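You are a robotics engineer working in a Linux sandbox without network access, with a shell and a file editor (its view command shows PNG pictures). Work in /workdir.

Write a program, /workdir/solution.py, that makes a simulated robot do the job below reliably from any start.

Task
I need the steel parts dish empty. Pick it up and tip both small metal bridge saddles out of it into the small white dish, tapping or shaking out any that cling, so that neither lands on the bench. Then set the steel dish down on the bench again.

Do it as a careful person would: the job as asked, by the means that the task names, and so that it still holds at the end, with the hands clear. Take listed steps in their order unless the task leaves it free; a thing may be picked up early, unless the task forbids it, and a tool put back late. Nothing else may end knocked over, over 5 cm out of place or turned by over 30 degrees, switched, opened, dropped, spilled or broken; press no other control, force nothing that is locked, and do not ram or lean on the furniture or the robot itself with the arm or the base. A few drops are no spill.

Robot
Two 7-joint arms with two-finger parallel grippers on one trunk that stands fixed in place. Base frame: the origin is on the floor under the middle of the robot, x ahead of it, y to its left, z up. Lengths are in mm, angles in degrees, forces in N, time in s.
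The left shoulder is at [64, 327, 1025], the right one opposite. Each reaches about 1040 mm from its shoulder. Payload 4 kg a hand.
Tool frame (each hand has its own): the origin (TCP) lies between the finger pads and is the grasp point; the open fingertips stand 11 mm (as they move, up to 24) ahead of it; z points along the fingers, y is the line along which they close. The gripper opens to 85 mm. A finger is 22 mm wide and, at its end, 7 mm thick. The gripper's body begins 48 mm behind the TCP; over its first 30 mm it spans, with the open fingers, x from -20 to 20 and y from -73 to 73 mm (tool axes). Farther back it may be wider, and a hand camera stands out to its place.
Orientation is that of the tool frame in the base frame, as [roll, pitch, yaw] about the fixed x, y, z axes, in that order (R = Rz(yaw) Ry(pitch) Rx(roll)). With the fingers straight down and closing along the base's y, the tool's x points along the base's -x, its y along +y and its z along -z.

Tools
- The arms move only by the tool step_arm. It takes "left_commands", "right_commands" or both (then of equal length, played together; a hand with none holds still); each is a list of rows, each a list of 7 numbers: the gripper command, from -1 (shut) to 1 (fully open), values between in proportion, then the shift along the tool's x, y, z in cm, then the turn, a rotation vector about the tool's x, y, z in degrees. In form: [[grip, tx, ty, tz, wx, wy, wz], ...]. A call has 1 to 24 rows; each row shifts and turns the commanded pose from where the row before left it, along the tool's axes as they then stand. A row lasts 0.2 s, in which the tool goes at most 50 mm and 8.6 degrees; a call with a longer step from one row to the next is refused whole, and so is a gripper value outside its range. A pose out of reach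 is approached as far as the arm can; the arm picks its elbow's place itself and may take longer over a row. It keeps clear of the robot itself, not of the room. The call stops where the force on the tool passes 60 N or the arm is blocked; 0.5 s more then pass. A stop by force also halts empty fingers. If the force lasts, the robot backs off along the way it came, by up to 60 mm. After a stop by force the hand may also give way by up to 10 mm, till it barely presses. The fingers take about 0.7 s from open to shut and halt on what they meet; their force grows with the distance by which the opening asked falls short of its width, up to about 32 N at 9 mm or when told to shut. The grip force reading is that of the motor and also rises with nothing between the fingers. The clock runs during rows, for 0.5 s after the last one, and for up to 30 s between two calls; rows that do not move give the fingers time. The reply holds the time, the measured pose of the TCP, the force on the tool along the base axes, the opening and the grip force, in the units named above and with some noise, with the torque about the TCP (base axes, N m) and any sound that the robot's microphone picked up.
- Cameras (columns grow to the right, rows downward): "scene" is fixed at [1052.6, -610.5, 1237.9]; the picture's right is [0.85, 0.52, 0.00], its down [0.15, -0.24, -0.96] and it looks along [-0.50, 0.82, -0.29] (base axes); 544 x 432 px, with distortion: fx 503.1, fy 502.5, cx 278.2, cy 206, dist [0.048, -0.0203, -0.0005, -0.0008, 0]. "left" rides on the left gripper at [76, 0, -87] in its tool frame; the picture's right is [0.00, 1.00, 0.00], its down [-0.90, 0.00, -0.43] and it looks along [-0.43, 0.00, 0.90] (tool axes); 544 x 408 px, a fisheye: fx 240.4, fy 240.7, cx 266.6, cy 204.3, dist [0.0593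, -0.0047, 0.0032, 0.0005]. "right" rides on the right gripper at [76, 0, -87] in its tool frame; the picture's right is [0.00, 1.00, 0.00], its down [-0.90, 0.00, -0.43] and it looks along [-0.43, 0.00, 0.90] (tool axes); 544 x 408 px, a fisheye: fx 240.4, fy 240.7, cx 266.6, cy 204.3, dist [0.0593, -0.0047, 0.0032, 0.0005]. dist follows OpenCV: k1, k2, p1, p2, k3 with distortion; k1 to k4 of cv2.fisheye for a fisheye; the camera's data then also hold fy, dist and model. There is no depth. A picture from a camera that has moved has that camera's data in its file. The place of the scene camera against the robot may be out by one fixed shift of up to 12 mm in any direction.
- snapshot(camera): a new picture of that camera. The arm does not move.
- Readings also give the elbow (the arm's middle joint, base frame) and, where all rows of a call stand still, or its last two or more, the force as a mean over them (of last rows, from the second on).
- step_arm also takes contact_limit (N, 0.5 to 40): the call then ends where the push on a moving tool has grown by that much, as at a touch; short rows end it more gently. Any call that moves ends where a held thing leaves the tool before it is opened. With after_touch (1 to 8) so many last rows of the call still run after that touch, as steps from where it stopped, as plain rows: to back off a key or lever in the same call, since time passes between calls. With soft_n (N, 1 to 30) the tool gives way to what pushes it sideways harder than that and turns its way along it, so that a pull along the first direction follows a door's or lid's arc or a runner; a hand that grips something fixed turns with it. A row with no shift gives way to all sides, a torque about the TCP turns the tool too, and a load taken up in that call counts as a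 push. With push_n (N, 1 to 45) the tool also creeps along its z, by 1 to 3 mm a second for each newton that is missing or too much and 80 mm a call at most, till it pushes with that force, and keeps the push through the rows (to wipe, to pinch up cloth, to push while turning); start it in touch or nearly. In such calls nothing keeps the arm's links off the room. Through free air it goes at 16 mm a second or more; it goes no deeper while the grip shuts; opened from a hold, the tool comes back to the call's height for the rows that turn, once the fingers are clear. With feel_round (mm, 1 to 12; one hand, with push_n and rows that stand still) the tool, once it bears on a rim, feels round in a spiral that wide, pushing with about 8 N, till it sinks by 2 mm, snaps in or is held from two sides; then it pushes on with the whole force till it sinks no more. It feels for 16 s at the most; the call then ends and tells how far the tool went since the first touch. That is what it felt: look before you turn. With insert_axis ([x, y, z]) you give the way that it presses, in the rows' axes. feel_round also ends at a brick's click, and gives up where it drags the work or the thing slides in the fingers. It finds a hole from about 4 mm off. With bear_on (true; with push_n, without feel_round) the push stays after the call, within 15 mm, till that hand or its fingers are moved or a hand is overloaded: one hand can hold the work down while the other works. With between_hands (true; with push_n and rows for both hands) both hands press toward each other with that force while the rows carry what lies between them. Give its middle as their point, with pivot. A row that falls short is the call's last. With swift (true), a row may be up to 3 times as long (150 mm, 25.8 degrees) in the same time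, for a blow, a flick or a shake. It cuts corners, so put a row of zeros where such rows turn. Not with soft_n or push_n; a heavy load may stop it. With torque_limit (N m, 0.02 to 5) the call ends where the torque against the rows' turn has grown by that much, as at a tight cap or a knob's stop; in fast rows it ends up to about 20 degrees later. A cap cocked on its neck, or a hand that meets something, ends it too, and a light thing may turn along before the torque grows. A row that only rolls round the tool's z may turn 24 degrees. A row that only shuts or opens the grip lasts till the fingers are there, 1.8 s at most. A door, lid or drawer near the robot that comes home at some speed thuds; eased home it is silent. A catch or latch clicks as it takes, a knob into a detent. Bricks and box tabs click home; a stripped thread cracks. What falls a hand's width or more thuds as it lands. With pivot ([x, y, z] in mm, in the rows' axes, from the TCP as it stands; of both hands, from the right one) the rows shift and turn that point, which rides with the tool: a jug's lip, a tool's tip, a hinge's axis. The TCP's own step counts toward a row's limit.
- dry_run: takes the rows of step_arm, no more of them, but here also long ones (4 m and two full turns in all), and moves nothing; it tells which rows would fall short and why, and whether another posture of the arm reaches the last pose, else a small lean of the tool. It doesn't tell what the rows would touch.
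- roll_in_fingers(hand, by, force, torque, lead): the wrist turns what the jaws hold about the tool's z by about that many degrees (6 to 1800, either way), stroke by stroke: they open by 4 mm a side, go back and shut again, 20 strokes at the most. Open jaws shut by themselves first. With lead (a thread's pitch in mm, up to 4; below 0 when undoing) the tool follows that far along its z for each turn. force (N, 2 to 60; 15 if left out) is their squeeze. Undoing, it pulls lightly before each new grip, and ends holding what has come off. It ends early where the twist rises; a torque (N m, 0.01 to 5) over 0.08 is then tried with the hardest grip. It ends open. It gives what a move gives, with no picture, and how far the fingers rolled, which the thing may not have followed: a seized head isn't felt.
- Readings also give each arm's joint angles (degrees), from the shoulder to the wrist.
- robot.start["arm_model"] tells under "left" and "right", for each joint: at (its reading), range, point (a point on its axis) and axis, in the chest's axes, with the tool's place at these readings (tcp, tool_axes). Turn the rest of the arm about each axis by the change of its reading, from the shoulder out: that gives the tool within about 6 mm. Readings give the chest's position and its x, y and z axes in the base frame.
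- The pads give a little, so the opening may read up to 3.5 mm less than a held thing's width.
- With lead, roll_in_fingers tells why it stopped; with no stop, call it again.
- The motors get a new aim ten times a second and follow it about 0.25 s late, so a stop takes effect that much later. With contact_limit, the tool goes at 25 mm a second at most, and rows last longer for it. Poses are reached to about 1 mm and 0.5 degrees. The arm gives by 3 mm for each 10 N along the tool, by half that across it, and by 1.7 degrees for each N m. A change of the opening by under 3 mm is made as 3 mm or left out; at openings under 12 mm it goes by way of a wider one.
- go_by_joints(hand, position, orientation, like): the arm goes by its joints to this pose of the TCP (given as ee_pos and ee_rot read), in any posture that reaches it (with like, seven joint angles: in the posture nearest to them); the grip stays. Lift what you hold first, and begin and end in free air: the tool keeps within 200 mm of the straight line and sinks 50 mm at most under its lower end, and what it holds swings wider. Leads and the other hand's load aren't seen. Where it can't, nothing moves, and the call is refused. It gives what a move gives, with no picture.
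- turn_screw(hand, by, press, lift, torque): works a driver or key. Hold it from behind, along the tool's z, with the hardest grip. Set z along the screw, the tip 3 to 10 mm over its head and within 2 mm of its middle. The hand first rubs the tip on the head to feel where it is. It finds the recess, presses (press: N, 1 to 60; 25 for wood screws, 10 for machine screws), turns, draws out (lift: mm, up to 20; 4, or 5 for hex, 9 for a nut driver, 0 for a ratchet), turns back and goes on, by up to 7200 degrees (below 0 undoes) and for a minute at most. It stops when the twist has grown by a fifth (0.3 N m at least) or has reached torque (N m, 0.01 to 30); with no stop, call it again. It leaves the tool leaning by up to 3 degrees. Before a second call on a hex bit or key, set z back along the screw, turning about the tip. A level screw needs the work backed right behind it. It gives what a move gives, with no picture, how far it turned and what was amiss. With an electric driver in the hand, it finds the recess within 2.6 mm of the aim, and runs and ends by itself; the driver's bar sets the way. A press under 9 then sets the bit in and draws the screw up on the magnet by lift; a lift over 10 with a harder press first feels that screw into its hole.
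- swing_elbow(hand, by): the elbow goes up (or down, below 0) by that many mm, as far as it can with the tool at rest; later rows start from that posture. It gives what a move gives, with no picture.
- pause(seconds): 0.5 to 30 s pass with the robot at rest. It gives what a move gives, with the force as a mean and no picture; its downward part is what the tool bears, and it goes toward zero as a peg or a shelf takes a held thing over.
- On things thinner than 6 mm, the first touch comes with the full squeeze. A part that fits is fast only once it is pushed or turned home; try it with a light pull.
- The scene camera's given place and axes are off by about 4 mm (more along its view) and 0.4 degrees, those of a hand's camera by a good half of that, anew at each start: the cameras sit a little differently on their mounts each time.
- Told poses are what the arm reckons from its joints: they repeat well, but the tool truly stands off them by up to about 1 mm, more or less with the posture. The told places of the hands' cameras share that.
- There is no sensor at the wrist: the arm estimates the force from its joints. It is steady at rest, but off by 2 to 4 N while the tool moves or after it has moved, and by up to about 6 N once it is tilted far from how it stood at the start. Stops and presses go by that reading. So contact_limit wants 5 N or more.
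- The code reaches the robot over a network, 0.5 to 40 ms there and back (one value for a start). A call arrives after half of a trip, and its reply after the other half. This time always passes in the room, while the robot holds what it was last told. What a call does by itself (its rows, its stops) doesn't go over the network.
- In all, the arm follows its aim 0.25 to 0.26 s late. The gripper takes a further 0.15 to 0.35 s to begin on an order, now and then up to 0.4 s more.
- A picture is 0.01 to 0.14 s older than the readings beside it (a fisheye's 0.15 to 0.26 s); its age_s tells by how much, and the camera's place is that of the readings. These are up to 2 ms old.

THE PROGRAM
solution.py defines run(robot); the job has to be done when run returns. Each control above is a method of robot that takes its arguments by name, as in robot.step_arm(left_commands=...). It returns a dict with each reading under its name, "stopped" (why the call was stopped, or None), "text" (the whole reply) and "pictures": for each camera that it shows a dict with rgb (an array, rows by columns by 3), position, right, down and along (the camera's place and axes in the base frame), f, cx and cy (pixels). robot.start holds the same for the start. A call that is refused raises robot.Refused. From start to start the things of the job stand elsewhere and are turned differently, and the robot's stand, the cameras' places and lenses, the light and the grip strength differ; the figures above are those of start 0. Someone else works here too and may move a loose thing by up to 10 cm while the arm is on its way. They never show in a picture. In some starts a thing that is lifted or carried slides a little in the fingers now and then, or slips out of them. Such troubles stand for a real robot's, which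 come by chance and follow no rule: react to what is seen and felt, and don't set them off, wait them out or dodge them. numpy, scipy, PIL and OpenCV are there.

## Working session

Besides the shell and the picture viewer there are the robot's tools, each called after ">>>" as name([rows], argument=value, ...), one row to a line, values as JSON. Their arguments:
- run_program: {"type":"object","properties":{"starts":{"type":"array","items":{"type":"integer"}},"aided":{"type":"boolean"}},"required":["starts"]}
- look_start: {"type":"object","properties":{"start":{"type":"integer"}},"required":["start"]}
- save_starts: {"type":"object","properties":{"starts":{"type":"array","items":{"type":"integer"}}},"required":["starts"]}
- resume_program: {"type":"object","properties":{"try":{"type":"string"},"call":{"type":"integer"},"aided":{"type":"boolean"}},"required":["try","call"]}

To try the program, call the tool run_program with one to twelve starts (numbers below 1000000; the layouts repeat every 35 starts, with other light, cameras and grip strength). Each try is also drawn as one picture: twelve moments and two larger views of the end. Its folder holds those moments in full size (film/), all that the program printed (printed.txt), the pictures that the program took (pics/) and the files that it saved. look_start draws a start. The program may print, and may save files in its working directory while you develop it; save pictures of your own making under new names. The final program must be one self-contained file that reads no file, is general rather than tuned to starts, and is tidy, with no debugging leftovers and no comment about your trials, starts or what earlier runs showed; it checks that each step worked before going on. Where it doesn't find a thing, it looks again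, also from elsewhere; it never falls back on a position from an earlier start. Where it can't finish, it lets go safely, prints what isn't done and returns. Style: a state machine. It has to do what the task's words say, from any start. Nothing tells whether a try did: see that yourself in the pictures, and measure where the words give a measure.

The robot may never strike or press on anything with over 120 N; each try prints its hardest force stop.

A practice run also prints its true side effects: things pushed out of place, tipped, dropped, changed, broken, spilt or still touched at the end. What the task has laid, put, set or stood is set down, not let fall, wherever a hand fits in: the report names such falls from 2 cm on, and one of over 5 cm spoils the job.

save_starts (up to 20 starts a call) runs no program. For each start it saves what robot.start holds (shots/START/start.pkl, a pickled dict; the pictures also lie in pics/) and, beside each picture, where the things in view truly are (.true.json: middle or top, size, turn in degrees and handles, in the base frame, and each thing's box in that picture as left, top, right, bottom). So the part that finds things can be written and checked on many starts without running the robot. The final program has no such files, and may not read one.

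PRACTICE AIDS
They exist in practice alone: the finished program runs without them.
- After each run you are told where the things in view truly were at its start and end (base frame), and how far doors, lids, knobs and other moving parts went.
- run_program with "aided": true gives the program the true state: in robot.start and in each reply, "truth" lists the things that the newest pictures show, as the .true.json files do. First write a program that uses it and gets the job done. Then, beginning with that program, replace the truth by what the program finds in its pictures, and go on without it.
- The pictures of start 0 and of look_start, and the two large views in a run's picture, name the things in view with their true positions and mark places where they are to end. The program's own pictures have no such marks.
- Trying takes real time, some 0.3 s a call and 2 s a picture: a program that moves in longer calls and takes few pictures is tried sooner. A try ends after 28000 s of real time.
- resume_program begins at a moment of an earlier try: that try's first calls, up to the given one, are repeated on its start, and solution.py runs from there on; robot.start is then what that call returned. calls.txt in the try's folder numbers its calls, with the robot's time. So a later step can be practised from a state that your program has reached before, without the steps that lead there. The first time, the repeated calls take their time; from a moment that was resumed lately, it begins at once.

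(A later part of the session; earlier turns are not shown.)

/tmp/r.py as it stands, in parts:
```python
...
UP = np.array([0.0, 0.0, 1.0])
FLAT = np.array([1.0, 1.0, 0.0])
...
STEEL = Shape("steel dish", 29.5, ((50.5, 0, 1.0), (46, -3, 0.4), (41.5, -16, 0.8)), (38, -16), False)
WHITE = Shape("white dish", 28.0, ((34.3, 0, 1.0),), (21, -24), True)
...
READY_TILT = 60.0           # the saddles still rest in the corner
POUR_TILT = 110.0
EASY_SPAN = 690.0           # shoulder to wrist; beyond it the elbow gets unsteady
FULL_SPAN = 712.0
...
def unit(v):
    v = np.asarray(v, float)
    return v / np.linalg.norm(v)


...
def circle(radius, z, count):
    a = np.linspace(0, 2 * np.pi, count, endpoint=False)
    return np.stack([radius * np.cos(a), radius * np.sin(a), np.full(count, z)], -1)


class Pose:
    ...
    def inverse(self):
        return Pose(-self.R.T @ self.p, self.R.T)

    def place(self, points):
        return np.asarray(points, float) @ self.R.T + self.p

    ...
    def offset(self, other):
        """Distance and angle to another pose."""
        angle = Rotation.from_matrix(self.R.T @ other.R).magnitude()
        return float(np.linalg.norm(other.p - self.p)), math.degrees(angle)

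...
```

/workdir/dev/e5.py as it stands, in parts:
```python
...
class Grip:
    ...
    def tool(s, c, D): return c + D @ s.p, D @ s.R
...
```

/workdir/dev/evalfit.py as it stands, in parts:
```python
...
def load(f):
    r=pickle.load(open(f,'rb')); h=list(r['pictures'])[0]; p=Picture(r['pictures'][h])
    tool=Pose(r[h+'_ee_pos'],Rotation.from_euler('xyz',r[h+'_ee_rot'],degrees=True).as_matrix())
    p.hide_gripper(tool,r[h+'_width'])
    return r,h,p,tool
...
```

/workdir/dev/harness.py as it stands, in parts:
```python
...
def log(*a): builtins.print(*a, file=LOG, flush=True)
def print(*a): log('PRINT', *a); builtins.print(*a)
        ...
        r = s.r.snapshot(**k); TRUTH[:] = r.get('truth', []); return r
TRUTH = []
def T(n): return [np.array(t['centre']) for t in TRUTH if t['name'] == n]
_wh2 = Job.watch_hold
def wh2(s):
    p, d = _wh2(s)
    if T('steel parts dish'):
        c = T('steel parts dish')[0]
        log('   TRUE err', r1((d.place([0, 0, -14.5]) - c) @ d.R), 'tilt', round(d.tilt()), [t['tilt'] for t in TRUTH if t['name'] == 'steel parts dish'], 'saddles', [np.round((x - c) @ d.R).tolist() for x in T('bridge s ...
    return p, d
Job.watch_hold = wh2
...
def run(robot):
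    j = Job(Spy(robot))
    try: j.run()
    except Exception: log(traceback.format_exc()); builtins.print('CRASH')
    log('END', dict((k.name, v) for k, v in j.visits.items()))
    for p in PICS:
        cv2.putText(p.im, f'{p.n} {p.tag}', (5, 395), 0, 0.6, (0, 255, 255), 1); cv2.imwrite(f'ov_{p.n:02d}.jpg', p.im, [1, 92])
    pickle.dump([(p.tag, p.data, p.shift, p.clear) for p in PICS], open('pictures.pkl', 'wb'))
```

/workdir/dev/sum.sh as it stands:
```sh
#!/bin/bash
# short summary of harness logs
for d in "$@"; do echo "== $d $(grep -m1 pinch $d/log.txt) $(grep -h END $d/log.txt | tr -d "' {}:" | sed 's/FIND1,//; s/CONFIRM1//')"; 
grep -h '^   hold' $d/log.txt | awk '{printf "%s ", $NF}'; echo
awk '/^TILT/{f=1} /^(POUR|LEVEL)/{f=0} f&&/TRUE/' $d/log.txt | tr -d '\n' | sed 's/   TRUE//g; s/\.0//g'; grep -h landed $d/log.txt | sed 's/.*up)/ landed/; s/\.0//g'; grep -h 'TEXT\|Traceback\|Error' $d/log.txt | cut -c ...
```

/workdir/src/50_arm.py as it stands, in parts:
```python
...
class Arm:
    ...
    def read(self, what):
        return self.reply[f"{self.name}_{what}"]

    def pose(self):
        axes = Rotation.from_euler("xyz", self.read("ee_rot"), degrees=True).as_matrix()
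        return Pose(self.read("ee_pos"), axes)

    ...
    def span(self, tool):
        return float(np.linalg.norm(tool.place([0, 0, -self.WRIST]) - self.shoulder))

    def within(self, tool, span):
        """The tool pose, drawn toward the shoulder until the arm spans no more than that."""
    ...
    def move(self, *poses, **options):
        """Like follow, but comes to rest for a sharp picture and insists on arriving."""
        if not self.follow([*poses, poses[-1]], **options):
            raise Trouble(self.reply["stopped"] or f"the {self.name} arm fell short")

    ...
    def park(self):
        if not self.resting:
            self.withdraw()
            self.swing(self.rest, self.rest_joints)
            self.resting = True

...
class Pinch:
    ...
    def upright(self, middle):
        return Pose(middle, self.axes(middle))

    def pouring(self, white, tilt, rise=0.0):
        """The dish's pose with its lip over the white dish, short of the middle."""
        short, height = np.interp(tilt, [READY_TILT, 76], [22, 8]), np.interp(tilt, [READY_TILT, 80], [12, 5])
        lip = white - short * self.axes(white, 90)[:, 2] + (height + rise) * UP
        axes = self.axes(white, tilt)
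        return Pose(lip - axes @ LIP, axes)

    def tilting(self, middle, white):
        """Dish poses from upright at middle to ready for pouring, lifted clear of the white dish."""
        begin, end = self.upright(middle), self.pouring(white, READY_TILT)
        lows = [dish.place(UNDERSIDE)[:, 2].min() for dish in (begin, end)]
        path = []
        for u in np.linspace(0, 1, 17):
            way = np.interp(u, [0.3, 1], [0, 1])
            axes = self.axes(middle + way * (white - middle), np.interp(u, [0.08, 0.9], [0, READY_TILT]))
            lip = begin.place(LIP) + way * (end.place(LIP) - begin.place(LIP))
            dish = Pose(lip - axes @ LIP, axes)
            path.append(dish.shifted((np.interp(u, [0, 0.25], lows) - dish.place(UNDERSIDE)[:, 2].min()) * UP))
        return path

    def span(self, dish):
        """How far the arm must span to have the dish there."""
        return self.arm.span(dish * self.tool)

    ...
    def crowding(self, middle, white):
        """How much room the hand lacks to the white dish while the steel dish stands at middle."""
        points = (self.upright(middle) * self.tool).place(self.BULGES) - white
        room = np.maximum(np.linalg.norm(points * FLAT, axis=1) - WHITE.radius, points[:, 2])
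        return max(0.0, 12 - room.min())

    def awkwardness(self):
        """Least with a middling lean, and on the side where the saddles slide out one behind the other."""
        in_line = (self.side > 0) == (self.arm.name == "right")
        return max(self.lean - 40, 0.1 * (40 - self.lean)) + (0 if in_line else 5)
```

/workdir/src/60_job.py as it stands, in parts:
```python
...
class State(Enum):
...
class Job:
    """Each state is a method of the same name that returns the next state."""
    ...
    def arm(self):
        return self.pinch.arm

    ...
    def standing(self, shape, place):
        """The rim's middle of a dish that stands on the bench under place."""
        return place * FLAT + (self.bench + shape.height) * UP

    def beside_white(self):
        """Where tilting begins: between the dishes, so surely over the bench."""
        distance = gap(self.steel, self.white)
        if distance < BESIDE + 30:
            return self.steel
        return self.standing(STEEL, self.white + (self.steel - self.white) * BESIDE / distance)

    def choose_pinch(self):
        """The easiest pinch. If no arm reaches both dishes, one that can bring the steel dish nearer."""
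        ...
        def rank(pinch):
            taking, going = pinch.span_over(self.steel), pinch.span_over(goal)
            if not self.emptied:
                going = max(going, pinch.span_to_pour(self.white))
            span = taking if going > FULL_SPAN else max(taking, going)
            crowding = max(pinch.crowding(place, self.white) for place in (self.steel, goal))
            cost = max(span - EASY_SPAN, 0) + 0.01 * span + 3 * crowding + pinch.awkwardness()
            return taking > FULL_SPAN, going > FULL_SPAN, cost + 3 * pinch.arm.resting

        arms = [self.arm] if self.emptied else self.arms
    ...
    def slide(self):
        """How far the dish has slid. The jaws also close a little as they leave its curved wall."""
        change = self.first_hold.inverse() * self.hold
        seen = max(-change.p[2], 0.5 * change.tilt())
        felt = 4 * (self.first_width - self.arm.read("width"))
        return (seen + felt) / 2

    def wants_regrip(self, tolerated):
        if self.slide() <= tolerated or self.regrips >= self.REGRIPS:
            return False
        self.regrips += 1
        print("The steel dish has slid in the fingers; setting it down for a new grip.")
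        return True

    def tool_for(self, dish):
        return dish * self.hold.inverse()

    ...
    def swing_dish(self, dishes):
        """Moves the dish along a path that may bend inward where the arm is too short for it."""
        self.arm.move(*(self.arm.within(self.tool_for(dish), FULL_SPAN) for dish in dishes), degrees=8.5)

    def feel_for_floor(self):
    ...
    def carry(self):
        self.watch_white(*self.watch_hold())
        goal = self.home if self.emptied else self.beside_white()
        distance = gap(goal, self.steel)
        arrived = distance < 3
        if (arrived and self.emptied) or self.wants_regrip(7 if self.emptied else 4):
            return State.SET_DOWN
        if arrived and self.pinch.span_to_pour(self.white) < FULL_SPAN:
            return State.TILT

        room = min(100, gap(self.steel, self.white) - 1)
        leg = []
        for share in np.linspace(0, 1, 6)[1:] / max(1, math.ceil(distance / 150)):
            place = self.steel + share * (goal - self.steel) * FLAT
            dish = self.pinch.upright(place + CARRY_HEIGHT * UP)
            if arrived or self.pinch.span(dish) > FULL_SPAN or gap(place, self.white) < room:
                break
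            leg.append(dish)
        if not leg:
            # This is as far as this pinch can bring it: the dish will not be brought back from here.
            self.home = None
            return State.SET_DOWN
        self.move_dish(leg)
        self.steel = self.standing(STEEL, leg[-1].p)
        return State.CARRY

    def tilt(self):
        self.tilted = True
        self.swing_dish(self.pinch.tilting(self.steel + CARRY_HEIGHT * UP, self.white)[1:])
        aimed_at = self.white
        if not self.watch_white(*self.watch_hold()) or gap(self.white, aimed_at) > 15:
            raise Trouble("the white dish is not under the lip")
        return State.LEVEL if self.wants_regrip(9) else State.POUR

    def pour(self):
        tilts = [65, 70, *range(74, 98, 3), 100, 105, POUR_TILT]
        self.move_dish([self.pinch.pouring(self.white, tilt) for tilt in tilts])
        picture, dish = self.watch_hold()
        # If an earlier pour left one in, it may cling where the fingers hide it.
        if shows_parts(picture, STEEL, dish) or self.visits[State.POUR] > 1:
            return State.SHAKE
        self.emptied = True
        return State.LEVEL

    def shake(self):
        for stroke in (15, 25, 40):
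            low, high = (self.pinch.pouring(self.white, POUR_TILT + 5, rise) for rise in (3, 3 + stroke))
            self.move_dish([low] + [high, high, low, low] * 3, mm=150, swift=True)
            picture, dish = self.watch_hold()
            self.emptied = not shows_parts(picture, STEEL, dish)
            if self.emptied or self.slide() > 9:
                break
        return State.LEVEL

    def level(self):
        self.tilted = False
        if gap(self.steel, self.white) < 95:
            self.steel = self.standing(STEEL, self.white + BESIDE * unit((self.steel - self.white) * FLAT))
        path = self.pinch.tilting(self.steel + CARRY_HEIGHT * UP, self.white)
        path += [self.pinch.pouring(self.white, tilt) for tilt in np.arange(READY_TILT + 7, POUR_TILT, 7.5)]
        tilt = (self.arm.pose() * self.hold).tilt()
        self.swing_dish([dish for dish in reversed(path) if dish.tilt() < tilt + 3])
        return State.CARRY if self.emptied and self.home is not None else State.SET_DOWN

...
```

View /tmp/m1.png

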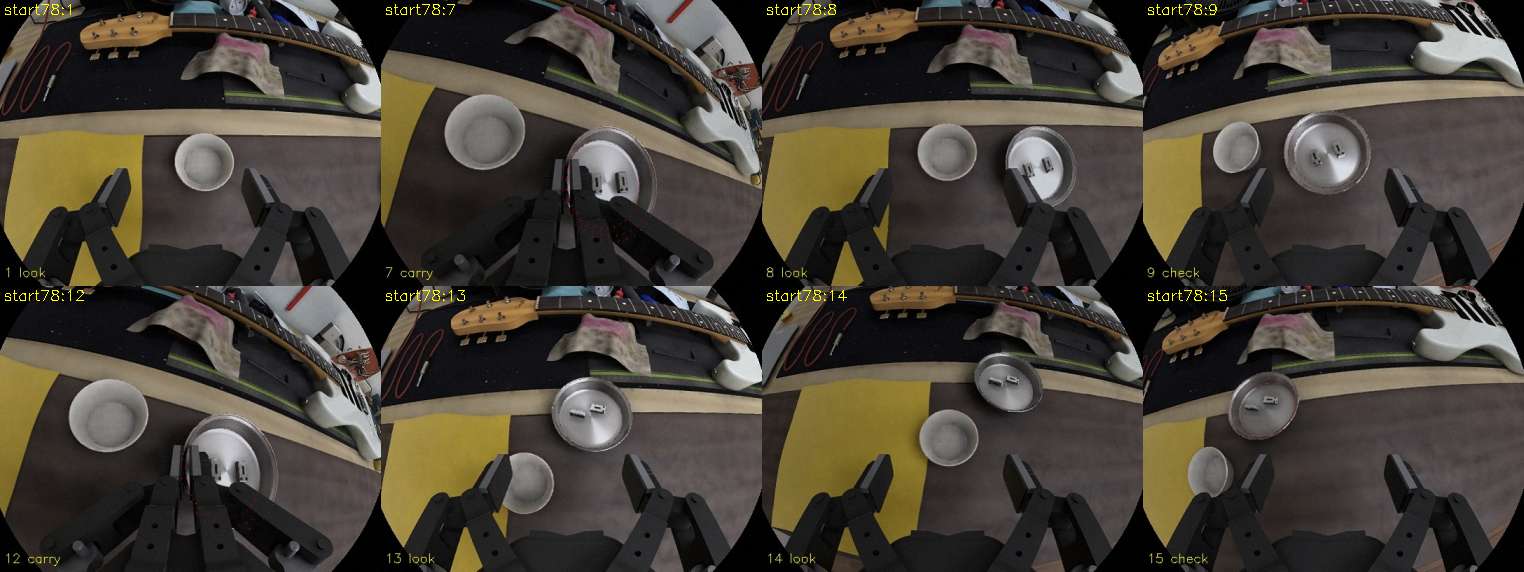

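```bash
cd /workdir && python3 - <<'EOF'
s=open('src/50_arm.py').read()
s=s.replace('''        for u in np.linspace(0, 1, 17):
            way = np.interp(u, [0.3, 1], [0, 1])
            axes = self.axes(middle + way * (white - middle), np.interp(u, [0.08, 0.9], [0, READY_TILT]))
''','''        for u in np.linspace(0, 1, 10):
            way = np.interp(u, [0.3, 1], [0, 1])
            axes = self.axes(middle + way * (white - middle), np.interp(u, [0.06, 1], [0, READY_TILT]))
''')
a=s.index("    def awkwardness")
s=s[:a]+'''    def awkwardness(self, steel, white):
        """Least with a middling lean and the lip toward the white dish, which then need not be crossed."""
        facing = unit(self.axes(white, 35)[:, 0] * FLAT) @ unit((steel - white) * FLAT)
        return max(self.lean - 40, 0.1 * (40 - self.lean)) + 25 * (1 - facing)
'''
open('src/50_arm.py','w').write(s)
s=open('src/60_job.py').read()
s=s.replace('''            cost = max(span - EASY_SPAN, 0) + 0.01 * span + 3 * crowding + pinch.awkwardness()
            return taking > FULL_SPAN, going > FULL_SPAN, cost + 3 * pinch.arm.resting
''','''            cost = max(span - EASY_SPAN, 0) + 0.01 * span + 3 * crowding + 3 * pinch.arm.resting
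            return taking > FULL_SPAN, going > FULL_SPAN, cost + pinch.awkwardness(self.steel, self.white)
''')
s=s.replace('''        """Moves the dish along a path that may bend inward where the arm is too short for it."""
        self.arm.move(*(self.arm.within(self.tool_for(dish), FULL_SPAN) for dish in dishes), degrees=8.5)
''','''        """Moves the dish briskly along a path that may bend inward where the arm is too short for it."""
        tools = [self.arm.within(self.tool_for(dish), FULL_SPAN) for dish in dishes]
        self.arm.move(*tools, mm=60, degrees=16, swift=True)
''')
s=s.replace("tilts = [65, 70, *range(74, 98, 3), 100, 105, POUR_TILT]","tilts = (66, 72, 77, 81, 85, 89, 93, 97, 103, POUR_TILT)")
s=s.replace("for tilt in np.arange(READY_TILT + 7, POUR_TILT, 7.5)]","for tilt in (71, 84, 97)]")
s=s.replace("self.wants_regrip(7 if self.emptied else 4)","self.wants_regrip(9 if self.emptied else 5.5)").replace("self.wants_regrip(9) else","self.wants_regrip(11) else").replace("self.slide() > 9","self.slide() > 11")
open('src/60_job.py','w').write(s)
s=open('dev/harness.py').read()
s=s.replace('''    p, d = _wh2(s)
''','''    before = s.arm.pose() * s.hold
    p, d = _wh2(s)
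''').replace('''        c = T('steel parts dish')[0]
''','''        c = T('steel parts dish')[0]
        HOLDS.append(dict(n=p.n, clear=p.clear.copy(), tool=(s.arm.pose().p, s.arm.pose().R), first=(s.first_hold.p, s.first_hold.R), w=s.arm.read('width'), w0=s.first_width, c=c, grasp=s.visits[State.GRASP], tilt=[t['tilt'] for t in TRUTH if t['name'] == 'steel parts dish'][0], saddles=T('bridge saddle')))
''').replace("TRUTH = []\n","TRUTH = []; HOLDS = []\n")
s=s.replace("    log('END',","    for a in j.arms: a.park()\n    pickle.dump(HOLDS, open('holds.pkl', 'wb'))\n    log('END',")
open('dev/harness.py','w').write(s)
EOF
cat > dev/plan.py <<'EOF'
import pickle, json, glob
class R:
    Refused=RuntimeError
def tr(things,name): return np.array([x for x in things if x['name']==name][0]['centre'])
def one(r,C,W):
    j=Job(r); j.steel=j.standing(STEEL,C); j.white=j.standing(WHITE,W)
    j.choose_pinch(); p=j.pinch; a=p.arm; b=j.beside_white(); j.hold=p.tool.inverse()
    path=p.tilting(b+15*UP,j.white)+[p.pouring(j.white,t) for t in (66,72,77,90,110)]
    T=[x*p.tool for x in path]
    steps=np.array([T[k].offset(T[k+1]) for k in range(9)])
    facing=unit(p.axes(j.white,35)[:,0]*FLAT)@unit((j.steel-j.white)*FLAT)
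    room=99
    for t in T:
        t=a.within(t,FULL_SPAN); d=t*j.hold
        pts=np.vstack([t.place(p.BULGES),d.place(circle(49,0,36)),d.place(circle(42,-20.5,36)),d.place(circle(30,-29.5,36))])-j.white
        room=min(room,np.maximum(np.linalg.norm(pts*FLAT,axis=1)-34,pts[:,2]).min())
    return f"{a.name[0]}{p.side:+d} {p.lean} h{int(j.handing_over)} sp {a.span(p.upright(j.steel)*p.tool):.0f} {max(a.span(t) for t in T[:9]):.0f} {max(a.span(t) for t in T[9:]):.0f} cr {p.crowding(j.steel,j.white):.0f} {p.crowding(b,j.white):.0f} st {steps.max(0)[1]:.0f} f {facing:.1f} rm {room:.0f}"
for i in range(35):
    d=f'shots/{i}'; r=R(); r.start=pickle.load(open(d+'/start.pkl','rb')); th=json.load(open(d+'/pics/000_scene.true.json'))['things']
    print(i,one(r,tr(th,'steel parts dish'),tr(th,'small oil dish')),end='\n' if i%2 else '  ||  ')
EOF
cat src/*.py dev/plan.py > /tmp/r.py && python3 /tmp/r.py;  cat src/*.py dev/harness.py > solution.py
```

```text
0 l+1 40 h0 sp 680 674 621 cr 0 0 st 12 f 1.0 rm 5  ||  1 l+1 40 h0 sp 620 661 605 cr 0 0 st 12 f 1.0 rm 5
2 r+1 40 h0 sp 618 683 632 cr 0 0 st 12 f 1.0 rm 5  ||  3 r+1 40 h0 sp 579 690 663 cr 0 0 st 12 f 0.8 rm 5
4 l+1 40 h0 sp 688 681 602 cr 0 0 st 12 f 1.0 rm 5  ||  5 r+1 40 h0 sp 577 625 557 cr 0 0 st 12 f 1.0 rm 5
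6 r+1 40 h0 sp 539 606 559 cr 0 0 st 12 f 0.9 rm 5  ||  7 l+1 45 h0 sp 668 722 691 cr 0 0 st 11 f 0.9 rm 5
8 l+1 45 h0 sp 689 721 693 cr 0 0 st 11 f 0.9 rm 5  ||  9 l+1 40 h0 sp 688 719 669 cr 0 0 st 12 f 1.0 rm 5
10 r+1 40 h0 sp 579 646 603 cr 0 0 st 12 f 0.9 rm 5  ||  11 r+1 40 h0 sp 636 716 679 cr 0 0 st 12 f 0.9 rm 5
12 l+1 45 h0 sp 689 646 578 cr 0 0 st 11 f 1.0 rm 5  ||  13 l+1 40 h0 sp 623 685 643 cr 0 0 st 12 f 0.9 rm 5
14 l+1 55 h0 sp 682 642 610 cr 0 0 st 9 f 1.0 rm 5  ||  15 l+1 55 h0 sp 682 657 619 cr 0 0 st 9 f 1.0 rm 5
16 l+1 40 h0 sp 645 626 566 cr 0 0 st 12 f 1.0 rm 5  ||  17 l+1 40 h0 sp 641 677 620 cr 0 0 st 12 f 1.0 rm 5
18 l+1 40 h0 sp 623 641 571 cr 0 0 st 12 f 1.0 rm 5  ||  19 l+1 40 h0 sp 658 559 478 cr 0 0 st 12 f 1.0 rm 5
20 l+1 40 h0 sp 641 682 597 cr 0 0 st 12 f 1.0 rm 5  ||  21 l+1 40 h0 sp 596 563 460 cr 0 0 st 12 f 0.9 rm 5
22 l+1 40 h0 sp 663 655 579 cr 0 0 st 12 f 1.0 rm 5  ||  23 l+1 40 h0 sp 623 678 618 cr 0 0 st 12 f 1.0 rm 5
24 l+1 45 h0 sp 689 682 624 cr 0 0 st 11 f 1.0 rm 5  ||  25 l+1 40 h0 sp 688 747 652 cr 0 0 st 12 f 1.0 rm 5
26 l+1 45 h0 sp 689 719 677 cr 0 0 st 11 f 1.0 rm 5  ||  27 l+1 40 h0 sp 624 572 495 cr 0 0 st 12 f 1.0 rm 5
28 l+1 40 h0 sp 688 700 632 cr 0 0 st 12 f 1.0 rm 5  ||  29 r+1 30 h0 sp 610 692 546 cr 0 0 st 15 f 0.8 rm 5
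30 l+1 40 h0 sp 688 713 659 cr 0 0 st 12 f 1.0 rm 5  ||  31 l+1 40 h0 sp 646 702 637 cr 0 0 st 12 f 1.0 rm 5
32 l+1 40 h0 sp 664 664 569 cr 0 0 st 12 f 1.0 rm 5  ||  33 l+1 40 h0 sp 622 695 640 cr 0 0 st 12 f 1.0 rm 5
34 l+1 40 h0 sp 684 642 544 cr 0 0 st 12 f 0.9 rm 5  ||  
```

```bash
cd /workdir && python3 - <<'EOF'
s=open('src/50_arm.py').read()
a=s.index("    def awkwardness")
s=s[:a]+'''    def awkwardness(self, steel, white):
        """Least with a middling lean and the lip toward the white dish, which then need not be crossed."""
        facing = unit(self.axes(white, 35)[:, 0] * FLAT) @ unit((steel - white) * FLAT)
        # Pinched on the arm's own side, the saddles slide out one behind the other.
        own_side = (self.side > 0) == (self.arm.name == "right")
        return max(self.lean - 40, 0.1 * (40 - self.lean)) + 40 * max(0.5 - facing, 0) + 5 * (not own_side)
'''
open('src/50_arm.py','w').write(s)
EOF
cat src/*.py dev/plan.py > /tmp/r.py && python3 /tmp/r.py | awk '{print $1,$2,$3,$15,$19,$20,$21,$33}' | paste - - - ;  cat src/*.py dev/harness.py > solution.py
```

```text
0 l+1 40 1.0 1 l+1 40 1.0	2 r+1 40 1.0 3 r+1 40 0.8	4 l+1 40 1.0 5 r+1 40 1.0
6 r+1 40 0.9 7 l+1 45 0.9	8 l+1 45 0.9 9 l+1 40 1.0	10 r+1 40 0.9 11 r+1 40 0.9
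12 l+1 45 1.0 13 l+1 40 0.9	14 l+1 55 1.0 15 r+1 55 0.8	16 l+1 40 1.0 17 l+1 40 1.0
18 r+1 40 0.7 19 l+1 40 1.0	20 r+1 40 0.8 21 r+1 40 0.9	22 l+1 40 1.0 23 r+1 40 0.6
24 l+1 45 1.0 25 r+1 40 0.8	26 l+1 45 1.0 27 r+1 40 0.7	28 r+1 45 0.7 29 r+1 40 0.7
30 l+1 40 1.0 31 r+1 40 0.6	32 r+1 40 0.9 33 r+1 40 0.5	34 r+1 40 0.9    
```

>>> run_program(starts=[78,80,81,83,85,86,90,91,92,93,94,99], aided=true)

```text
start 78: the program ran to its end; ended at 68 s after 40 calls; force stops 0; side effects: none; picture: runs/010_start78/film.png
truly, at the start (base frame, mm): steel parts dish middle [900.0, -100.0, 865.0], turned -90.0 degrees; small oil dish middle [973.0, 308.0, 864.0], turned 37.0 degrees; bridge saddle middle [900.0, -115.0, 867.0], turned -90.0 degrees; bridge saddle middle [900.0, -85.0, 867.0], turned -90.0 degrees
truly, at the end (base frame, mm): steel parts dish middle [896.0, -98.0, 865.0], turned -86.0 degrees; small oil dish middle [973.0, 308.0, 864.0], turned 37.0 degrees; bridge saddle middle [976.0, 318.0, 857.0], turned 32.0 degrees; bridge saddle middle [965.0, 301.0, 857.0], turned -151.0 degrees
truly, parts that move: low e tuning key turns from 0 (shut) to 360 (open) degrees: 0 at the start, 0 to 0 on the way, 0 at the end; a string tuning key turns from 0 (shut) to 360 (open) degrees: 0 at the start, 0 to 0 on the way, 0 at the end; d string tuning key turns from 0 (shut) to 360 (open) degrees: 0 at the start, 0 to 0 on the way, 0 at the end; felt polishing wheel turns from 0 (shut) to 360 (open) degrees: -0 at the start, -0 to -0 on the way, -0 at the end; fan rotor turns from 0 (shut) to 360 (open) degrees: -0 at the start, -0 to -0 on the way, -0 at the end
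Done: the saddles are in the white dish and the steel dish stands empty on the bench.

start 80: the program ran to its end; ended at 59 s after 36 calls; force stops 0; side effects: none; picture: runs/010_start80/film.png
truly, at the start (base frame, mm): steel parts dish middle [850.0, -150.0, 865.0], turned -90.0 degrees; small oil dish middle [748.0, 66.0, 864.0], turned -57.0 degrees; bridge saddle middle [850.0, -165.0, 867.0], turned -90.0 degrees; bridge saddle middle [850.0, -135.0, 867.0], turned -90.0 degrees
truly, at the end (base frame, mm): steel parts dish middle [850.0, -151.0, 865.0], turned -93.0 degrees; small oil dish middle [748.0, 66.0, 864.0], turned -57.0 degrees; bridge saddle middle [754.0, 55.0, 859.0], turned 49.0 degrees; bridge saddle middle [743.0, 76.0, 857.0], turned -10.0 degrees
truly, parts that move: felt polishing wheel turns from 0 (shut) to 360 (open) degrees: -0 at the start, -0 to -0 on the way, -0 at the end; low e tuning key turns from 0 (shut) to 360 (open) degrees: 0 at the start, 0 to 0 on the way, 0 at the end
Done: the saddles are in the white dish and the steel dish stands empty on the bench.

start 81: the program ran to its end; ended at 60 s after 36 calls; force stops 0; side effects: none; picture: runs/010_start81/film.png
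truly, at the start (base frame, mm): steel parts dish middle [900.0, -100.0, 865.0], turned -90.0 degrees; small oil dish middle [809.0, 122.0, 864.0], turned -43.0 degrees; bridge saddle middle [900.0, -115.0, 867.0], turned -90.0 degrees; bridge saddle middle [900.0, -85.0, 867.0], turned -90.0 degrees
truly, at the end (base frame, mm): steel parts dish middle [897.0, -107.0, 865.0], turned -89.0 degrees; small oil dish middle [809.0, 122.0, 864.0], turned -43.0 degrees
truly, parts that move: felt polishing wheel turns from 0 (shut) to 360 (open) degrees: -0 at the start, -0 to -0 on the way, -0 at the end; low e tuning key turns from 0 (shut) to 360 (open) degrees: 0 at the start, 0 to 0 on the way, 0 at the end
Done: the saddles are in the white dish and the steel dish stands empty on the bench.

start 83: the program ran to its end; ended at 118 s after 86 calls; force stops 0; side effects: none; picture: runs/010_start83/film.png
truly, at the start (base frame, mm): steel parts dish middle [800.0, -100.0, 865.0], turned -90.0 degrees; small oil dish middle [880.0, 152.0, 864.0], turned 2.0 degrees; bridge saddle middle [800.0, -115.0, 867.0], turned -90.0 degrees; bridge saddle middle [800.0, -85.0, 867.0], turned -90.0 degrees
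truly, at the end (base frame, mm): steel parts dish middle [800.0, -101.0, 865.0], turned -87.0 degrees; small oil dish middle [880.0, 152.0, 864.0], turned 2.0 degrees; bridge saddle middle [885.0, 160.0, 857.0], turned 59.0 degrees; bridge saddle middle [869.0, 151.0, 859.0], turned 122.0 degrees
truly, parts that move: low e tuning key turns from 0 (shut) to 360 (open) degrees: 0 at the start, 0 to 0 on the way, 0 at the end; a string tuning key turns from 0 (shut) to 360 (open) degrees: 0 at the start, 0 to 0 on the way, 0 at the end; d string tuning key turns from 0 (shut) to 360 (open) degrees: 0 at the start, 0 to 0 on the way, 0 at the end; fan rotor turns from 0 (shut) to 360 (open) degrees: -0 at the start, -0 to -0 on the way, -0 at the end; fan head turns from -20 (shut) to 20 (open) degrees: 0 at the start, 0 to 0 on the way, 0 at the end; felt polishing wheel turns from 0 (shut) to 360 (open) degrees: -0 at the start, -0 to -0 on the way, -0 at the end; rotary tool switch slides from 0 (shut) to 8 (open) mm: 0 at the start, 0 to 0 on the way, 0 at the end
The steel dish has slid in the fingers; setting it down for a new grip.
Trouble in CARRY: stopped in row 5 (left hand): the held thing left the tool; the commanded pose is now the measured one
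Trouble in CARRY: stopped in row 6 (left hand): the held thing left the tool; the commanded pose is now the measured one
Done: the saddles are in the white dish and the steel dish stands empty on the bench.

start 85: the program ran to its end; ended at 81 s after 55 calls; force stops 0; side effects: none; picture: runs/010_start85/film.png
truly, at the start (base frame, mm): steel parts dish middle [900.0, -150.0, 865.0], turned -90.0 degrees; small oil dish middle [903.0, 110.0, 864.0], turned 36.0 degrees; bridge saddle middle [900.0, -165.0, 867.0], turned -90.0 degrees; bridge saddle middle [900.0, -135.0, 867.0], turned -90.0 degrees
truly, at the end (base frame, mm): steel parts dish middle [893.0, -109.0, 865.0], turned -78.0 degrees; small oil dish middle [903.0, 110.0, 864.0], turned 36.0 degrees; bridge saddle middle [904.0, 124.0, 857.0], turned 105.0 degrees; bridge saddle middle [919.0, 109.0, 865.0], turned -7.0 degrees
truly, parts that move: low e tuning key turns from 0 (shut) to 360 (open) degrees: 0 at the start, 0 to 0 on the way, 0 at the end; a string tuning key turns from 0 (shut) to 360 (open) degrees: 0 at the start, 0 to 0 on the way, 0 at the end; d string tuning key turns from 0 (shut) to 360 (open) degrees: 0 at the start, 0 to 0 on the way, 0 at the end; felt polishing wheel turns from 0 (shut) to 360 (open) degrees: -0 at the start, -0 to -0 on the way, -0 at the end
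Trouble in TILT: stopped in row 5 (left hand): the held thing left the tool; the commanded pose is now the measured one
Done: the saddles are in the white dish and the steel dish stands empty on the bench.

start 86: the program ran to its end; ended at 66 s after 40 calls; force stops 0; side effects: none; picture: runs/010_start86/film.png
truly, at the start (base frame, mm): steel parts dish middle [850.0, -50.0, 865.0], turned -90.0 degrees; small oil dish middle [818.0, 297.0, 864.0], turned -155.0 degrees; bridge saddle middle [850.0, -65.0, 867.0], turned -90.0 degrees; bridge saddle middle [850.0, -35.0, 867.0], turned -90.0 degrees
truly, at the end (base frame, mm): steel parts dish middle [847.0, -50.0, 865.0], turned -89.0 degrees; small oil dish middle [818.0, 297.0, 864.0], turned -155.0 degrees; bridge saddle middle [808.0, 301.0, 857.0], turned -162.0 degrees; bridge saddle middle [816.0, 282.0, 859.0], turned -177.0 degrees
truly, parts that move: low e tuning key turns from 0 (shut) to 360 (open) degrees: 0 at the start, 0 to 0 on the way, 0 at the end; a string tuning key turns from 0 (shut) to 360 (open) degrees: 0 at the start, 0 to 0 on the way, 0 at the end; d string tuning key turns from 0 (shut) to 360 (open) degrees: 0 at the start, 0 to 0 on the way, 0 at the end; felt polishing wheel turns from 0 (shut) to 360 (open) degrees: -0 at the start, -0 to -0 on the way, -0 at the end
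Done: the saddles are in the white dish and the steel dish stands empty on the bench.

start 90: the program ran to its end; ended at 84 s after 54 calls; force stops 0; side effects: none; picture: runs/010_start90/film.png
truly, at the start (base frame, mm): steel parts dish middle [850.0, -50.0, 865.0], turned -90.0 degrees; small oil dish middle [822.0, 106.0, 864.0], turned -106.0 degrees; bridge saddle middle [850.0, -65.0, 867.0], turned -90.0 degrees; bridge saddle middle [850.0, -35.0, 867.0], turned -90.0 degrees
truly, at the end (base frame, mm): steel parts dish middle [851.0, -51.0, 865.0], turned -95.0 degrees; small oil dish middle [822.0, 106.0, 864.0], turned -106.0 degrees; bridge saddle middle [837.0, 106.0, 859.0], turned 2.0 degrees
truly, parts that move: felt polishing wheel turns from 0 (shut) to 360 (open) degrees: -0 at the start, -0 to -0 on the way, -0 at the end; rotary tool switch slides from 0 (shut) to 8 (open) mm: 0 at the start, 0 to 0 on the way, 0 at the end
The steel dish has slid in the fingers; setting it down for a new grip.
Done: the saddles are in the white dish and the steel dish stands empty on the bench.

start 91: the program ran to its end; ended at 79 s after 52 calls; force stops 0; side effects: none; picture: runs/010_start91/film.png
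truly, at the start (base frame, mm): steel parts dish middle [800.0, -50.0, 865.0], turned -90.0 degrees; small oil dish middle [691.0, 167.0, 864.0], turned 128.0 degrees; bridge saddle middle [800.0, -65.0, 867.0], turned -90.0 degrees; bridge saddle middle [800.0, -35.0, 867.0], turned -90.0 degrees
truly, at the end (base frame, mm): steel parts dish middle [799.0, -51.0, 865.0], turned -82.0 degrees; small oil dish middle [691.0, 167.0, 864.0], turned 128.0 degrees
truly, parts that move: felt polishing wheel turns from 0 (shut) to 360 (open) degrees: -0 at the start, -0 to -0 on the way, -0 at the end; low e tuning key turns from 0 (shut) to 360 (open) degrees: 0 at the start, 0 to 0 on the way, 0 at the end
The steel dish has slid in the fingers; setting it down for a new grip.
Done: the saddles are in the white dish and the steel dish stands empty on the bench.

start 92: the program ran to its end; ended at 81 s after 52 calls; force stops 0; side effects: none; picture: runs/010_start92/film.png
truly, at the start (base frame, mm): steel parts dish middle [850.0, -100.0, 865.0], turned -90.0 degrees; small oil dish middle [816.0, 154.0, 864.0], turned 107.0 degrees; bridge saddle middle [850.0, -115.0, 867.0], turned -90.0 degrees; bridge saddle middle [850.0, -85.0, 867.0], turned -90.0 degrees
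truly, at the end (base frame, mm): steel parts dish middle [847.0, -101.0, 865.0], turned -85.0 degrees; small oil dish middle [816.0, 154.0, 864.0], turned 107.0 degrees; bridge saddle middle [831.0, 148.0, 859.0], turned 76.0 degrees; bridge saddle middle [815.0, 147.0, 857.0], turned -68.0 degrees
truly, parts that move: felt polishing wheel turns from 0 (shut) to 360 (open) degrees: -0 at the start, -0 to -0 on the way, -0 at the end; low e tuning key turns from 0 (shut) to 360 (open) degrees: 0 at the start, 0 to 0 on the way, 0 at the end; a string tuning key turns from 0 (shut) to 360 (open) degrees: 0 at the start, 0 to 0 on the way, 0 at the end
The steel dish has slid in the fingers; setting it down for a new grip.
Done: the saddles are in the white dish and the steel dish stands empty on the bench.

start 93: the program ran to its end; ended at 59 s after 36 calls; force stops 0; side effects: none; picture: runs/010_start93/film.png
truly, at the start (base frame, mm): steel parts dish middle [800.0, -100.0, 865.0], turned -90.0 degrees; small oil dish middle [829.0, 67.0, 864.0], turned -154.0 degrees; bridge saddle middle [800.0, -115.0, 867.0], turned -90.0 degrees; bridge saddle middle [800.0, -85.0, 867.0], turned -90.0 degrees
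truly, at the end (base frame, mm): steel parts dish middle [800.0, -107.0, 865.0], turned -93.0 degrees; small oil dish middle [829.0, 67.0, 864.0], turned -154.0 degrees
truly, parts that move: low e tuning key turns from 0 (shut) to 360 (open) degrees: 0 at the start, 0 to 0 on the way, 0 at the end; felt polishing wheel turns from 0 (shut) to 360 (open) degrees: -0 at the start, -0 to -0 on the way, -0 at the end; rotary tool switch slides from 0 (shut) to 8 (open) mm: 0 at the start, 0 to 0 on the way, 0 at the end
Done: the saddles are in the white dish and the steel dish stands empty on the bench.

start 94: the program ran to its end; ended at 59 s after 36 calls; force stops 0; side effects: none; picture: runs/010_start94/film.png
truly, at the start (base frame, mm): steel parts dish middle [900.0, -100.0, 865.0], turned -90.0 degrees; small oil dish middle [882.0, 152.0, 864.0], turned -98.0 degrees; bridge saddle middle [900.0, -115.0, 867.0], turned -90.0 degrees; bridge saddle middle [900.0, -85.0, 867.0], turned -90.0 degrees
truly, at the end (base frame, mm): steel parts dish middle [897.0, -100.0, 865.0], turned -87.0 degrees; small oil dish middle [882.0, 152.0, 864.0], turned -98.0 degrees; bridge saddle middle [884.0, 151.0, 857.0], turned -87.0 degrees; bridge saddle middle [871.0, 160.0, 860.0], turned 109.0 degrees
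truly, parts that move: felt polishing wheel turns from 0 (shut) to 360 (open) degrees: -0 at the start, -0 to -0 on the way, -0 at the end; low e tuning key turns from 0 (shut) to 360 (open) degrees: 0 at the start, 0 to 0 on the way, 0 at the end; a string tuning key turns from 0 (shut) to 360 (open) degrees: 0 at the start, 0 to 0 on the way, 0 at the end; d string tuning key turns from 0 (shut) to 360 (open) degrees: 0 at the start, 0 to 0 on the way, 0 at the end
Done: the saddles are in the white dish and the steel dish stands empty on the bench.

start 99: the program ran to its end; ended at 88 s after 57 calls; force stops 0; side effects: none; picture: runs/010_start99/film.png
truly, at the start (base frame, mm): steel parts dish middle [850.0, -150.0, 865.0], turned -90.0 degrees; small oil dish middle [735.0, -124.0, 864.0], turned -86.0 degrees; bridge saddle middle [850.0, -165.0, 867.0], turned -90.0 degrees; bridge saddle middle [850.0, -135.0, 867.0], turned -90.0 degrees
truly, at the end (base frame, mm): steel parts dish middle [851.0, -152.0, 865.0], turned -94.0 degrees; small oil dish middle [761.0, -33.0, 864.0], turned -90.0 degrees; bridge saddle middle [758.0, -30.0, 857.0], turned 27.0 degrees; bridge saddle middle [775.0, -32.0, 857.0], turned -177.0 degrees
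truly, parts that move: felt polishing wheel turns from 0 (shut) to 360 (open) degrees: -0 at the start, -0 to -0 on the way, -0 at the end
Trouble in TILT: the white dish is not under the lip
Done: the saddles are in the white dish and the steel dish stands empty on the bench.
```

```bash
cd /workdir && dev/sum.sh runs/010_* | sed 's/TILT1,POUR1,LEVEL1,//; s/False END//; s/white err True/W/g'; cat > dev/show.sh <<'EOF'
#!/bin/bash
grep -v 'rim\|fit' $1/log.txt | sed 's/\[[-0-9, ]*\] F.*\]//; s/stopped in row/row/; s/the force on.*//' | awk '/^(GRASP|SET_DOWN|LOOK|CHECK)/{g=1} /^(CARRY|TILT)/{g=0} !(g&&/ mv /)' | cut -c1-130 | tr -s ' ' | tr '\n' ';' | sed 's/;\([A-Z][A-Z]\)/\n\1/g; s/\.0//g'
EOF
chmod +x dev/show.sh; dev/show.sh runs/010_start85 | head -24; echo; dev/show.sh runs/010_start99 | head -16; grep 'rim.*white' runs/010_start99/log.txt | head -5
```

```text
== runs/010_start78    pinch left 1 50 LOOK1,CHECK2,GRASP1,CARRY6,SET_DOWN1,
1.3 1.1 1.5 1.2 2.1 3.9 3.9 3.4 
 err [-1, -0.8, 0.6] tilt 61 [59] saddles [[-28, 10, 3], [-32, -11, 3]] W [1.1, 0.3, -0.9] landed [[6, 8, -7], [-1, -11, -7]]
== runs/010_start80    pinch right 1 40 LOOK1,CHECK2,GRASP1,CARRY4,SET_DOWN1,
1.0 0.9 1.6 1.2 2.2 3.1 
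 err [-3.1, 2.6, -1.3] tilt 58 [59] saddles [[-24, 6, 2], [-34, 0, 2]] W [-0.5, 3.2, -1.8] landed [[-8, -10, -5], [7, 9, -7]]
== runs/010_start81    pinch right 1 40 LOOK1,CHECK2,GRASP1,CARRY4,SET_DOWN1,
1.1 1.3 1.3 0.6 2.6 3.5 
 err [3.9, -2.1, 1.4] tilt 61 [58] saddles [[-24, 4, 3], [-34, 2, 4]] W [2.2, -0.5, -1.4] landed [[2, 1, -7], [16, -6, -7]]
== runs/010_start83    pinch left 1 40 LOOK1,CHECK5,GRASP4,CARRY7,SET_DOWN4,
0.1 0.4 2.0 1.3 10.0 0.2 0.2 0.2 0.3 
 err [-0.4, 2.7, 0.3] tilt 60 [59] saddles [[-29, 9, 2], [-34, -8, 4]] W [2.6, 1, -1.4] landed [[4, 9, -7], [6, -10, -5]]
== runs/010_start85    pinch left 1 55 LOOK2,CHECK3,GRASP2,CARRY6,TILT2,SET_DOWN2,POUR1,LEVEL1,
1.3 3.3 0.2 0.3 0.2 0.6 0.4 0.6 
 err [-2.5, -0.3, -2] tilt 1 [0] saddles [[-22, 0, 2], [-13, -16, 2]] white err False [2.7, 1.2, -1.8] err [-2.7, 2.2, -1.1] tilt 60 [59] saddles [[-29, 3, 2], [-31, -13, 3]] W [2.3, 0.5, -1.8] landed [[11, 9, -7], [-10, 13, 1]]
== runs/010_start86    pinch left 1 40 LOOK1,CHECK2,GRASP1,CARRY6,SET_DOWN1,
0.2 0.2 0.2 0.6 0.6 1.5 0.8 0.5 
 err [-4.7, 2.1, -1.5] tilt 60 [59] saddles [[-28, 11, 3], [-33, -9, 2]] W [1.6, -0.1, -3.9] landed [[10, -4, -7], [-9, -12, -5]]
== runs/010_start90    pinch right 1 40 LOOK2,CHECK3,GRASP2,CARRY5,SET_DOWN2,
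6.1 0.6 0.6 1.0 0.8 0.7 1.0 
 err [-2.3, 5.6, -2.2] tilt 60 [60] saddles [[-24, 3, 3], [-34, 4, 2]] W [2.5, 3.4, -1.8] landed [[-15, 3, -5], [-5, -5, -7]]
== runs/010_start91    pinch right 1 40 LOOK1,CHECK3,GRASP2,CARRY5,SET_DOWN2,
0.3 3.7 4.1 3.5 11.6 0.9 0.4 
 err [-3.9, 1.1, -3.9] tilt 55 [56] saddles [[-28, 9, 2], [-34, -7, 1]] W [0.1, 1.8, -0.7] landed [[-9, 5, -7], [0, -14, -7]]
== runs/010_start92    pinch left 1 40 LOOK1,CHECK3,GRASP2,CARRY5,SET_DOWN2,
0.2 0.3 2.9 2.7 9.9 0.2 0.4 
 err [0.3, 1, 0.5] tilt 60 [59] saddles [[-29, 9, 3], [-34, -9, 3]] W [2.5, -0.2, -1.5] landed [[-13, 9, -5], [-5, -5, -7]]
== runs/010_start93    pinch right 1 40 LOOK1,CHECK2,GRASP1,CARRY4,SET_DOWN1,
2.0 2.3 4.4 2.1 2.0 2.3 
 err [-2.8, 5.5, -9.4] tilt 58 [61] saddles [[-24, 1, -0], [-33, 3, 0]] W [4.4, 1.7, -1.1] landed [[-8, -8, -5], [7, 6, -7]]
== runs/010_start94    pinch left 1 45 LOOK1,CHECK2,GRASP1,CARRY4,SET_DOWN1,
0.6 0.6 0.7 0.4 0.6 0.8 
 err [1, 3.7, -0.1] tilt 62 [59] saddles [[-29, 7, 3], [-31, -13, 4]] W [5.5, -1.1, -0.6] landed [[-2, 1, -7], [12, -6, -4]]
== runs/010_start99    pinch right 1 40 LOOK2,CHECK3,GRASP2,CARRY5,TILT2,LEVEL2,SET_DOWN2,POUR1,
2.5 2.3 0.3 0.7 0.9 0.5 0.7 1.0 
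 err [-2.2, 2.7, -4] tilt 59 [59] saddles [[-24, 4, 1], [-34, 1, 1]] W [2.6, 0.8, -1.4] err [-2.9, 2.7, -2.6] tilt 58 [60] saddles [[-24, 7, 2], [-35, 4, 1]] W [1, 1.7, -1.5] landed [[4, 2, -7], [-13, 5, -7]]
FIND t 0
LOOK t 0; pinch left 1 55 False
CHECK t 9.1; pinch left 1 55 False
GRASP t 11.3; bench 848.2 shift 6.4 w 6.1 42.7 hold [-0.4, -4.2, -2.6]
CARRY t 24; hold [-0, 0.3, -1] 1 w 5.7 slide 1.3; TRUE err [-3.7, 1.5, -3.4] tilt 1 [1] saddles [[9, 10, 2], [-9, -14, 2]]; TRUE white err False [0.4, 2.8, -1.8]; mv l 26 True [1.5, 0.6] 
CARRY t 26; hold [-1, 1.8, -3.4] 4 w 5.3 slide 3.3; TRUE err [-3.2, 1.3, -2] tilt 5 [5] saddles [[6, 7, 2], [-12, -12, 2]]; TRUE white err True [0.9, -0.9, -1.8]
TILT t 26; mv l 27.7 False [87, 44.3] row 5 (left hand): the held thing left the tool; the commanded pose is now the 
PRINT Trouble in TILT: row 5 (left hand): the held thing left the tool; the commanded pose is now the measured one
SET_DOWN t 27.7
LOOK t 31; pinch left 1 40 False
CHECK t 32.9; pinch left 1 40 False
GRASP t 34.5; bench 848.2 shift 5.9 w 4.9 41.6 hold [0.7, 0.5, -1.5]
CARRY t 46; hold [-0, -0.2, -0.3] 1 w 4.9 slide 0.2; TRUE err [-2.5, -0.3, -2] tilt 1 [0] saddles [[-22, 0, 2], [-13, -16, 2]]; TRUE white err False [2.7, 1.2, -1.8]
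TILT t 46; mv l 48.9 True [1.6, 0.2] ; hold [-0.5, 0.1, 0.1] 1 w 4.9 slide 0.3; TRUE err [-2.7, 2.2, -1.1] tilt 60 [59] saddles [[-29, 3, 2], [-31, -13, 3]]; TRUE white err True [2.3, 0.5, -1.8]
POUR t 48.9; mv l 52.1 True [1, 0.5] ; hold [-0.3, 0.7, 0.7] 1 w 4.9 slide 0.2; TRUE err [-1.1, 2.2, -0.4] tilt 110 [107] saddles []; parts 13 steel False
LEVEL t 52.1; mv l 56.4 True [0.7, 0.7] 
CARRY t 56.4; hold [-0.6, 0.3, -1.2] 0 w 4.9 slide 0.6; TRUE err [-3.2, 0.1, -3.6] tilt 0 [1] saddles []; TRUE white err False [2.3, 0.5, -1.8]; mv l 58 True [1.1, 0.2] 
CARRY t 58; hold [-0.4, -0, -0.9] 1 w 4.9 slide 0.4; TRUE err [-2.8, 0.6, -2.7] tilt 0 [0] saddles []; TRUE white err False [2.3, 0.5, -1.8]; mv l 59.4 True [1.1, 0.3] 
CARRY t 59.4; hold [-0.7, -0.1, -1.3] 0 w 4.9 slide 0.6; TRUE err [-2.9, 0.4, -3.6] tilt 1 [0] saddles []; TRUE white err False [2.3, 0.5, -1.8]
SET_DOWN t 59.4
CHECK t 66.1; parts 17 steel False; pinch left 1 40 False
CONFIRM t 68.1; parts 18 white True
PRINT Done: the saddles are in the white dish and the steel dish stands empty on the bench.; TRUE landed (out, side, up) [[11, 9, -7], [-10, 13, 1]]
END {'FIND': 1, 'LOOK': 2, 'CHECK': 3, 'GRASP': 2, 'CARRY': 6, 'TILT': 2, 'SET_DOWN': 2, 'POUR': 1, 'LEVEL': 1, 'CONFIRM': 1};
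FIND t 0
LOOK t 0; pinch right 1 40 False
CHECK t 10.4; pinch right 1 40 False
GRASP t 12; bench 848.6 shift 1 w 5.3 31.5 hold [1.1, 2.2, -2.2]
CARRY t 24; hold [-0.6, 0.7, -3] 1 w 4.8 slide 2.5; TRUE err [-0.5, 2.1, -3] tilt 1 [1] saddles [[16, 2, 3], [-14, -2, 2]]; TRUE white err False [-22.3, -83, -1.4]
TILT t 24; mv r 26.8 True [0.5, 0.6] ; hold [-1.1, 1.7, -2.6] 1 w 4.8 slide 2.3; TRUE err [-2.2, 2.7, -4] tilt 59 [59] saddles [[-24, 4, 1], [-34, 1, 1]]; TRUE white err True [2.6, 0.8, -1.4]
PRINT Trouble in TILT: the white dish is not under the lip
LEVEL t 26.8; mv r 30.1 True [1.4, 0.4] 
SET_DOWN t 30.1
LOOK t 36.6; pinch right 1 40 False
CHECK t 38.9; pinch right 1 40 False
GRASP t 40.5; bench 848.5 shift -1.3 w 5.3 32.3 hold [1.2, 2.4, -1.5]
CARRY t 52.3; hold [0.4, -0.2, -0.5] 1 w 5.3 slide 0.3; TRUE err [-0.5, 1.4, -1] tilt 1 [1] saddles [[-24, 5, 2], [-34, 1, 2]]; TRUE white err False [3.1, -0.5, -1.5]; mv r 54.2 True [1.4, 0.4] 
CARRY t 54.2; hold [-0.6, 0.2, -1.4] 1 w 5.3 slide 0.7; TRUE err [-1, 2, -2.1] tilt 0 [0] saddles [[-24, 5, 2], [-34, 1, 2]]; TRUE white err False [3.1, -0.5, -1.5]
TILT t 54.2; mv r 57 True [2, 0.2] ; hold [-1.2, 1.2, -1.9] 1 w 5.3 slide 0.9; TRUE err [-2.9, 2.7, -2.6] tilt 58 [60] saddles [[-24, 7, 2], [-35, 4, 1]]; TRUE white err True [1, 1.7, -1.5]
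POUR t 57; mv r 60.4 True [1.8, 0.3] ; hold [1, -1.1, 2.4] 2 w 5.3 slide 0.5; TRUE err [0.8, 0.7, 0.6] tilt 111 [110] saddles []; parts 14 steel False
   rim 0 white [734.2, -111.8, 878.0] score 0.82
   rim 1 white [738.4, -116.6, 878.0] score 0.76
   rim 5 white [772.9, -197.3, 876.6] score 0.0
   rim 6 white [763.9, -32.3, 876.6] score 0.82
   rim 7 white [763.3, -34.0, 876.6] score 0.77
```

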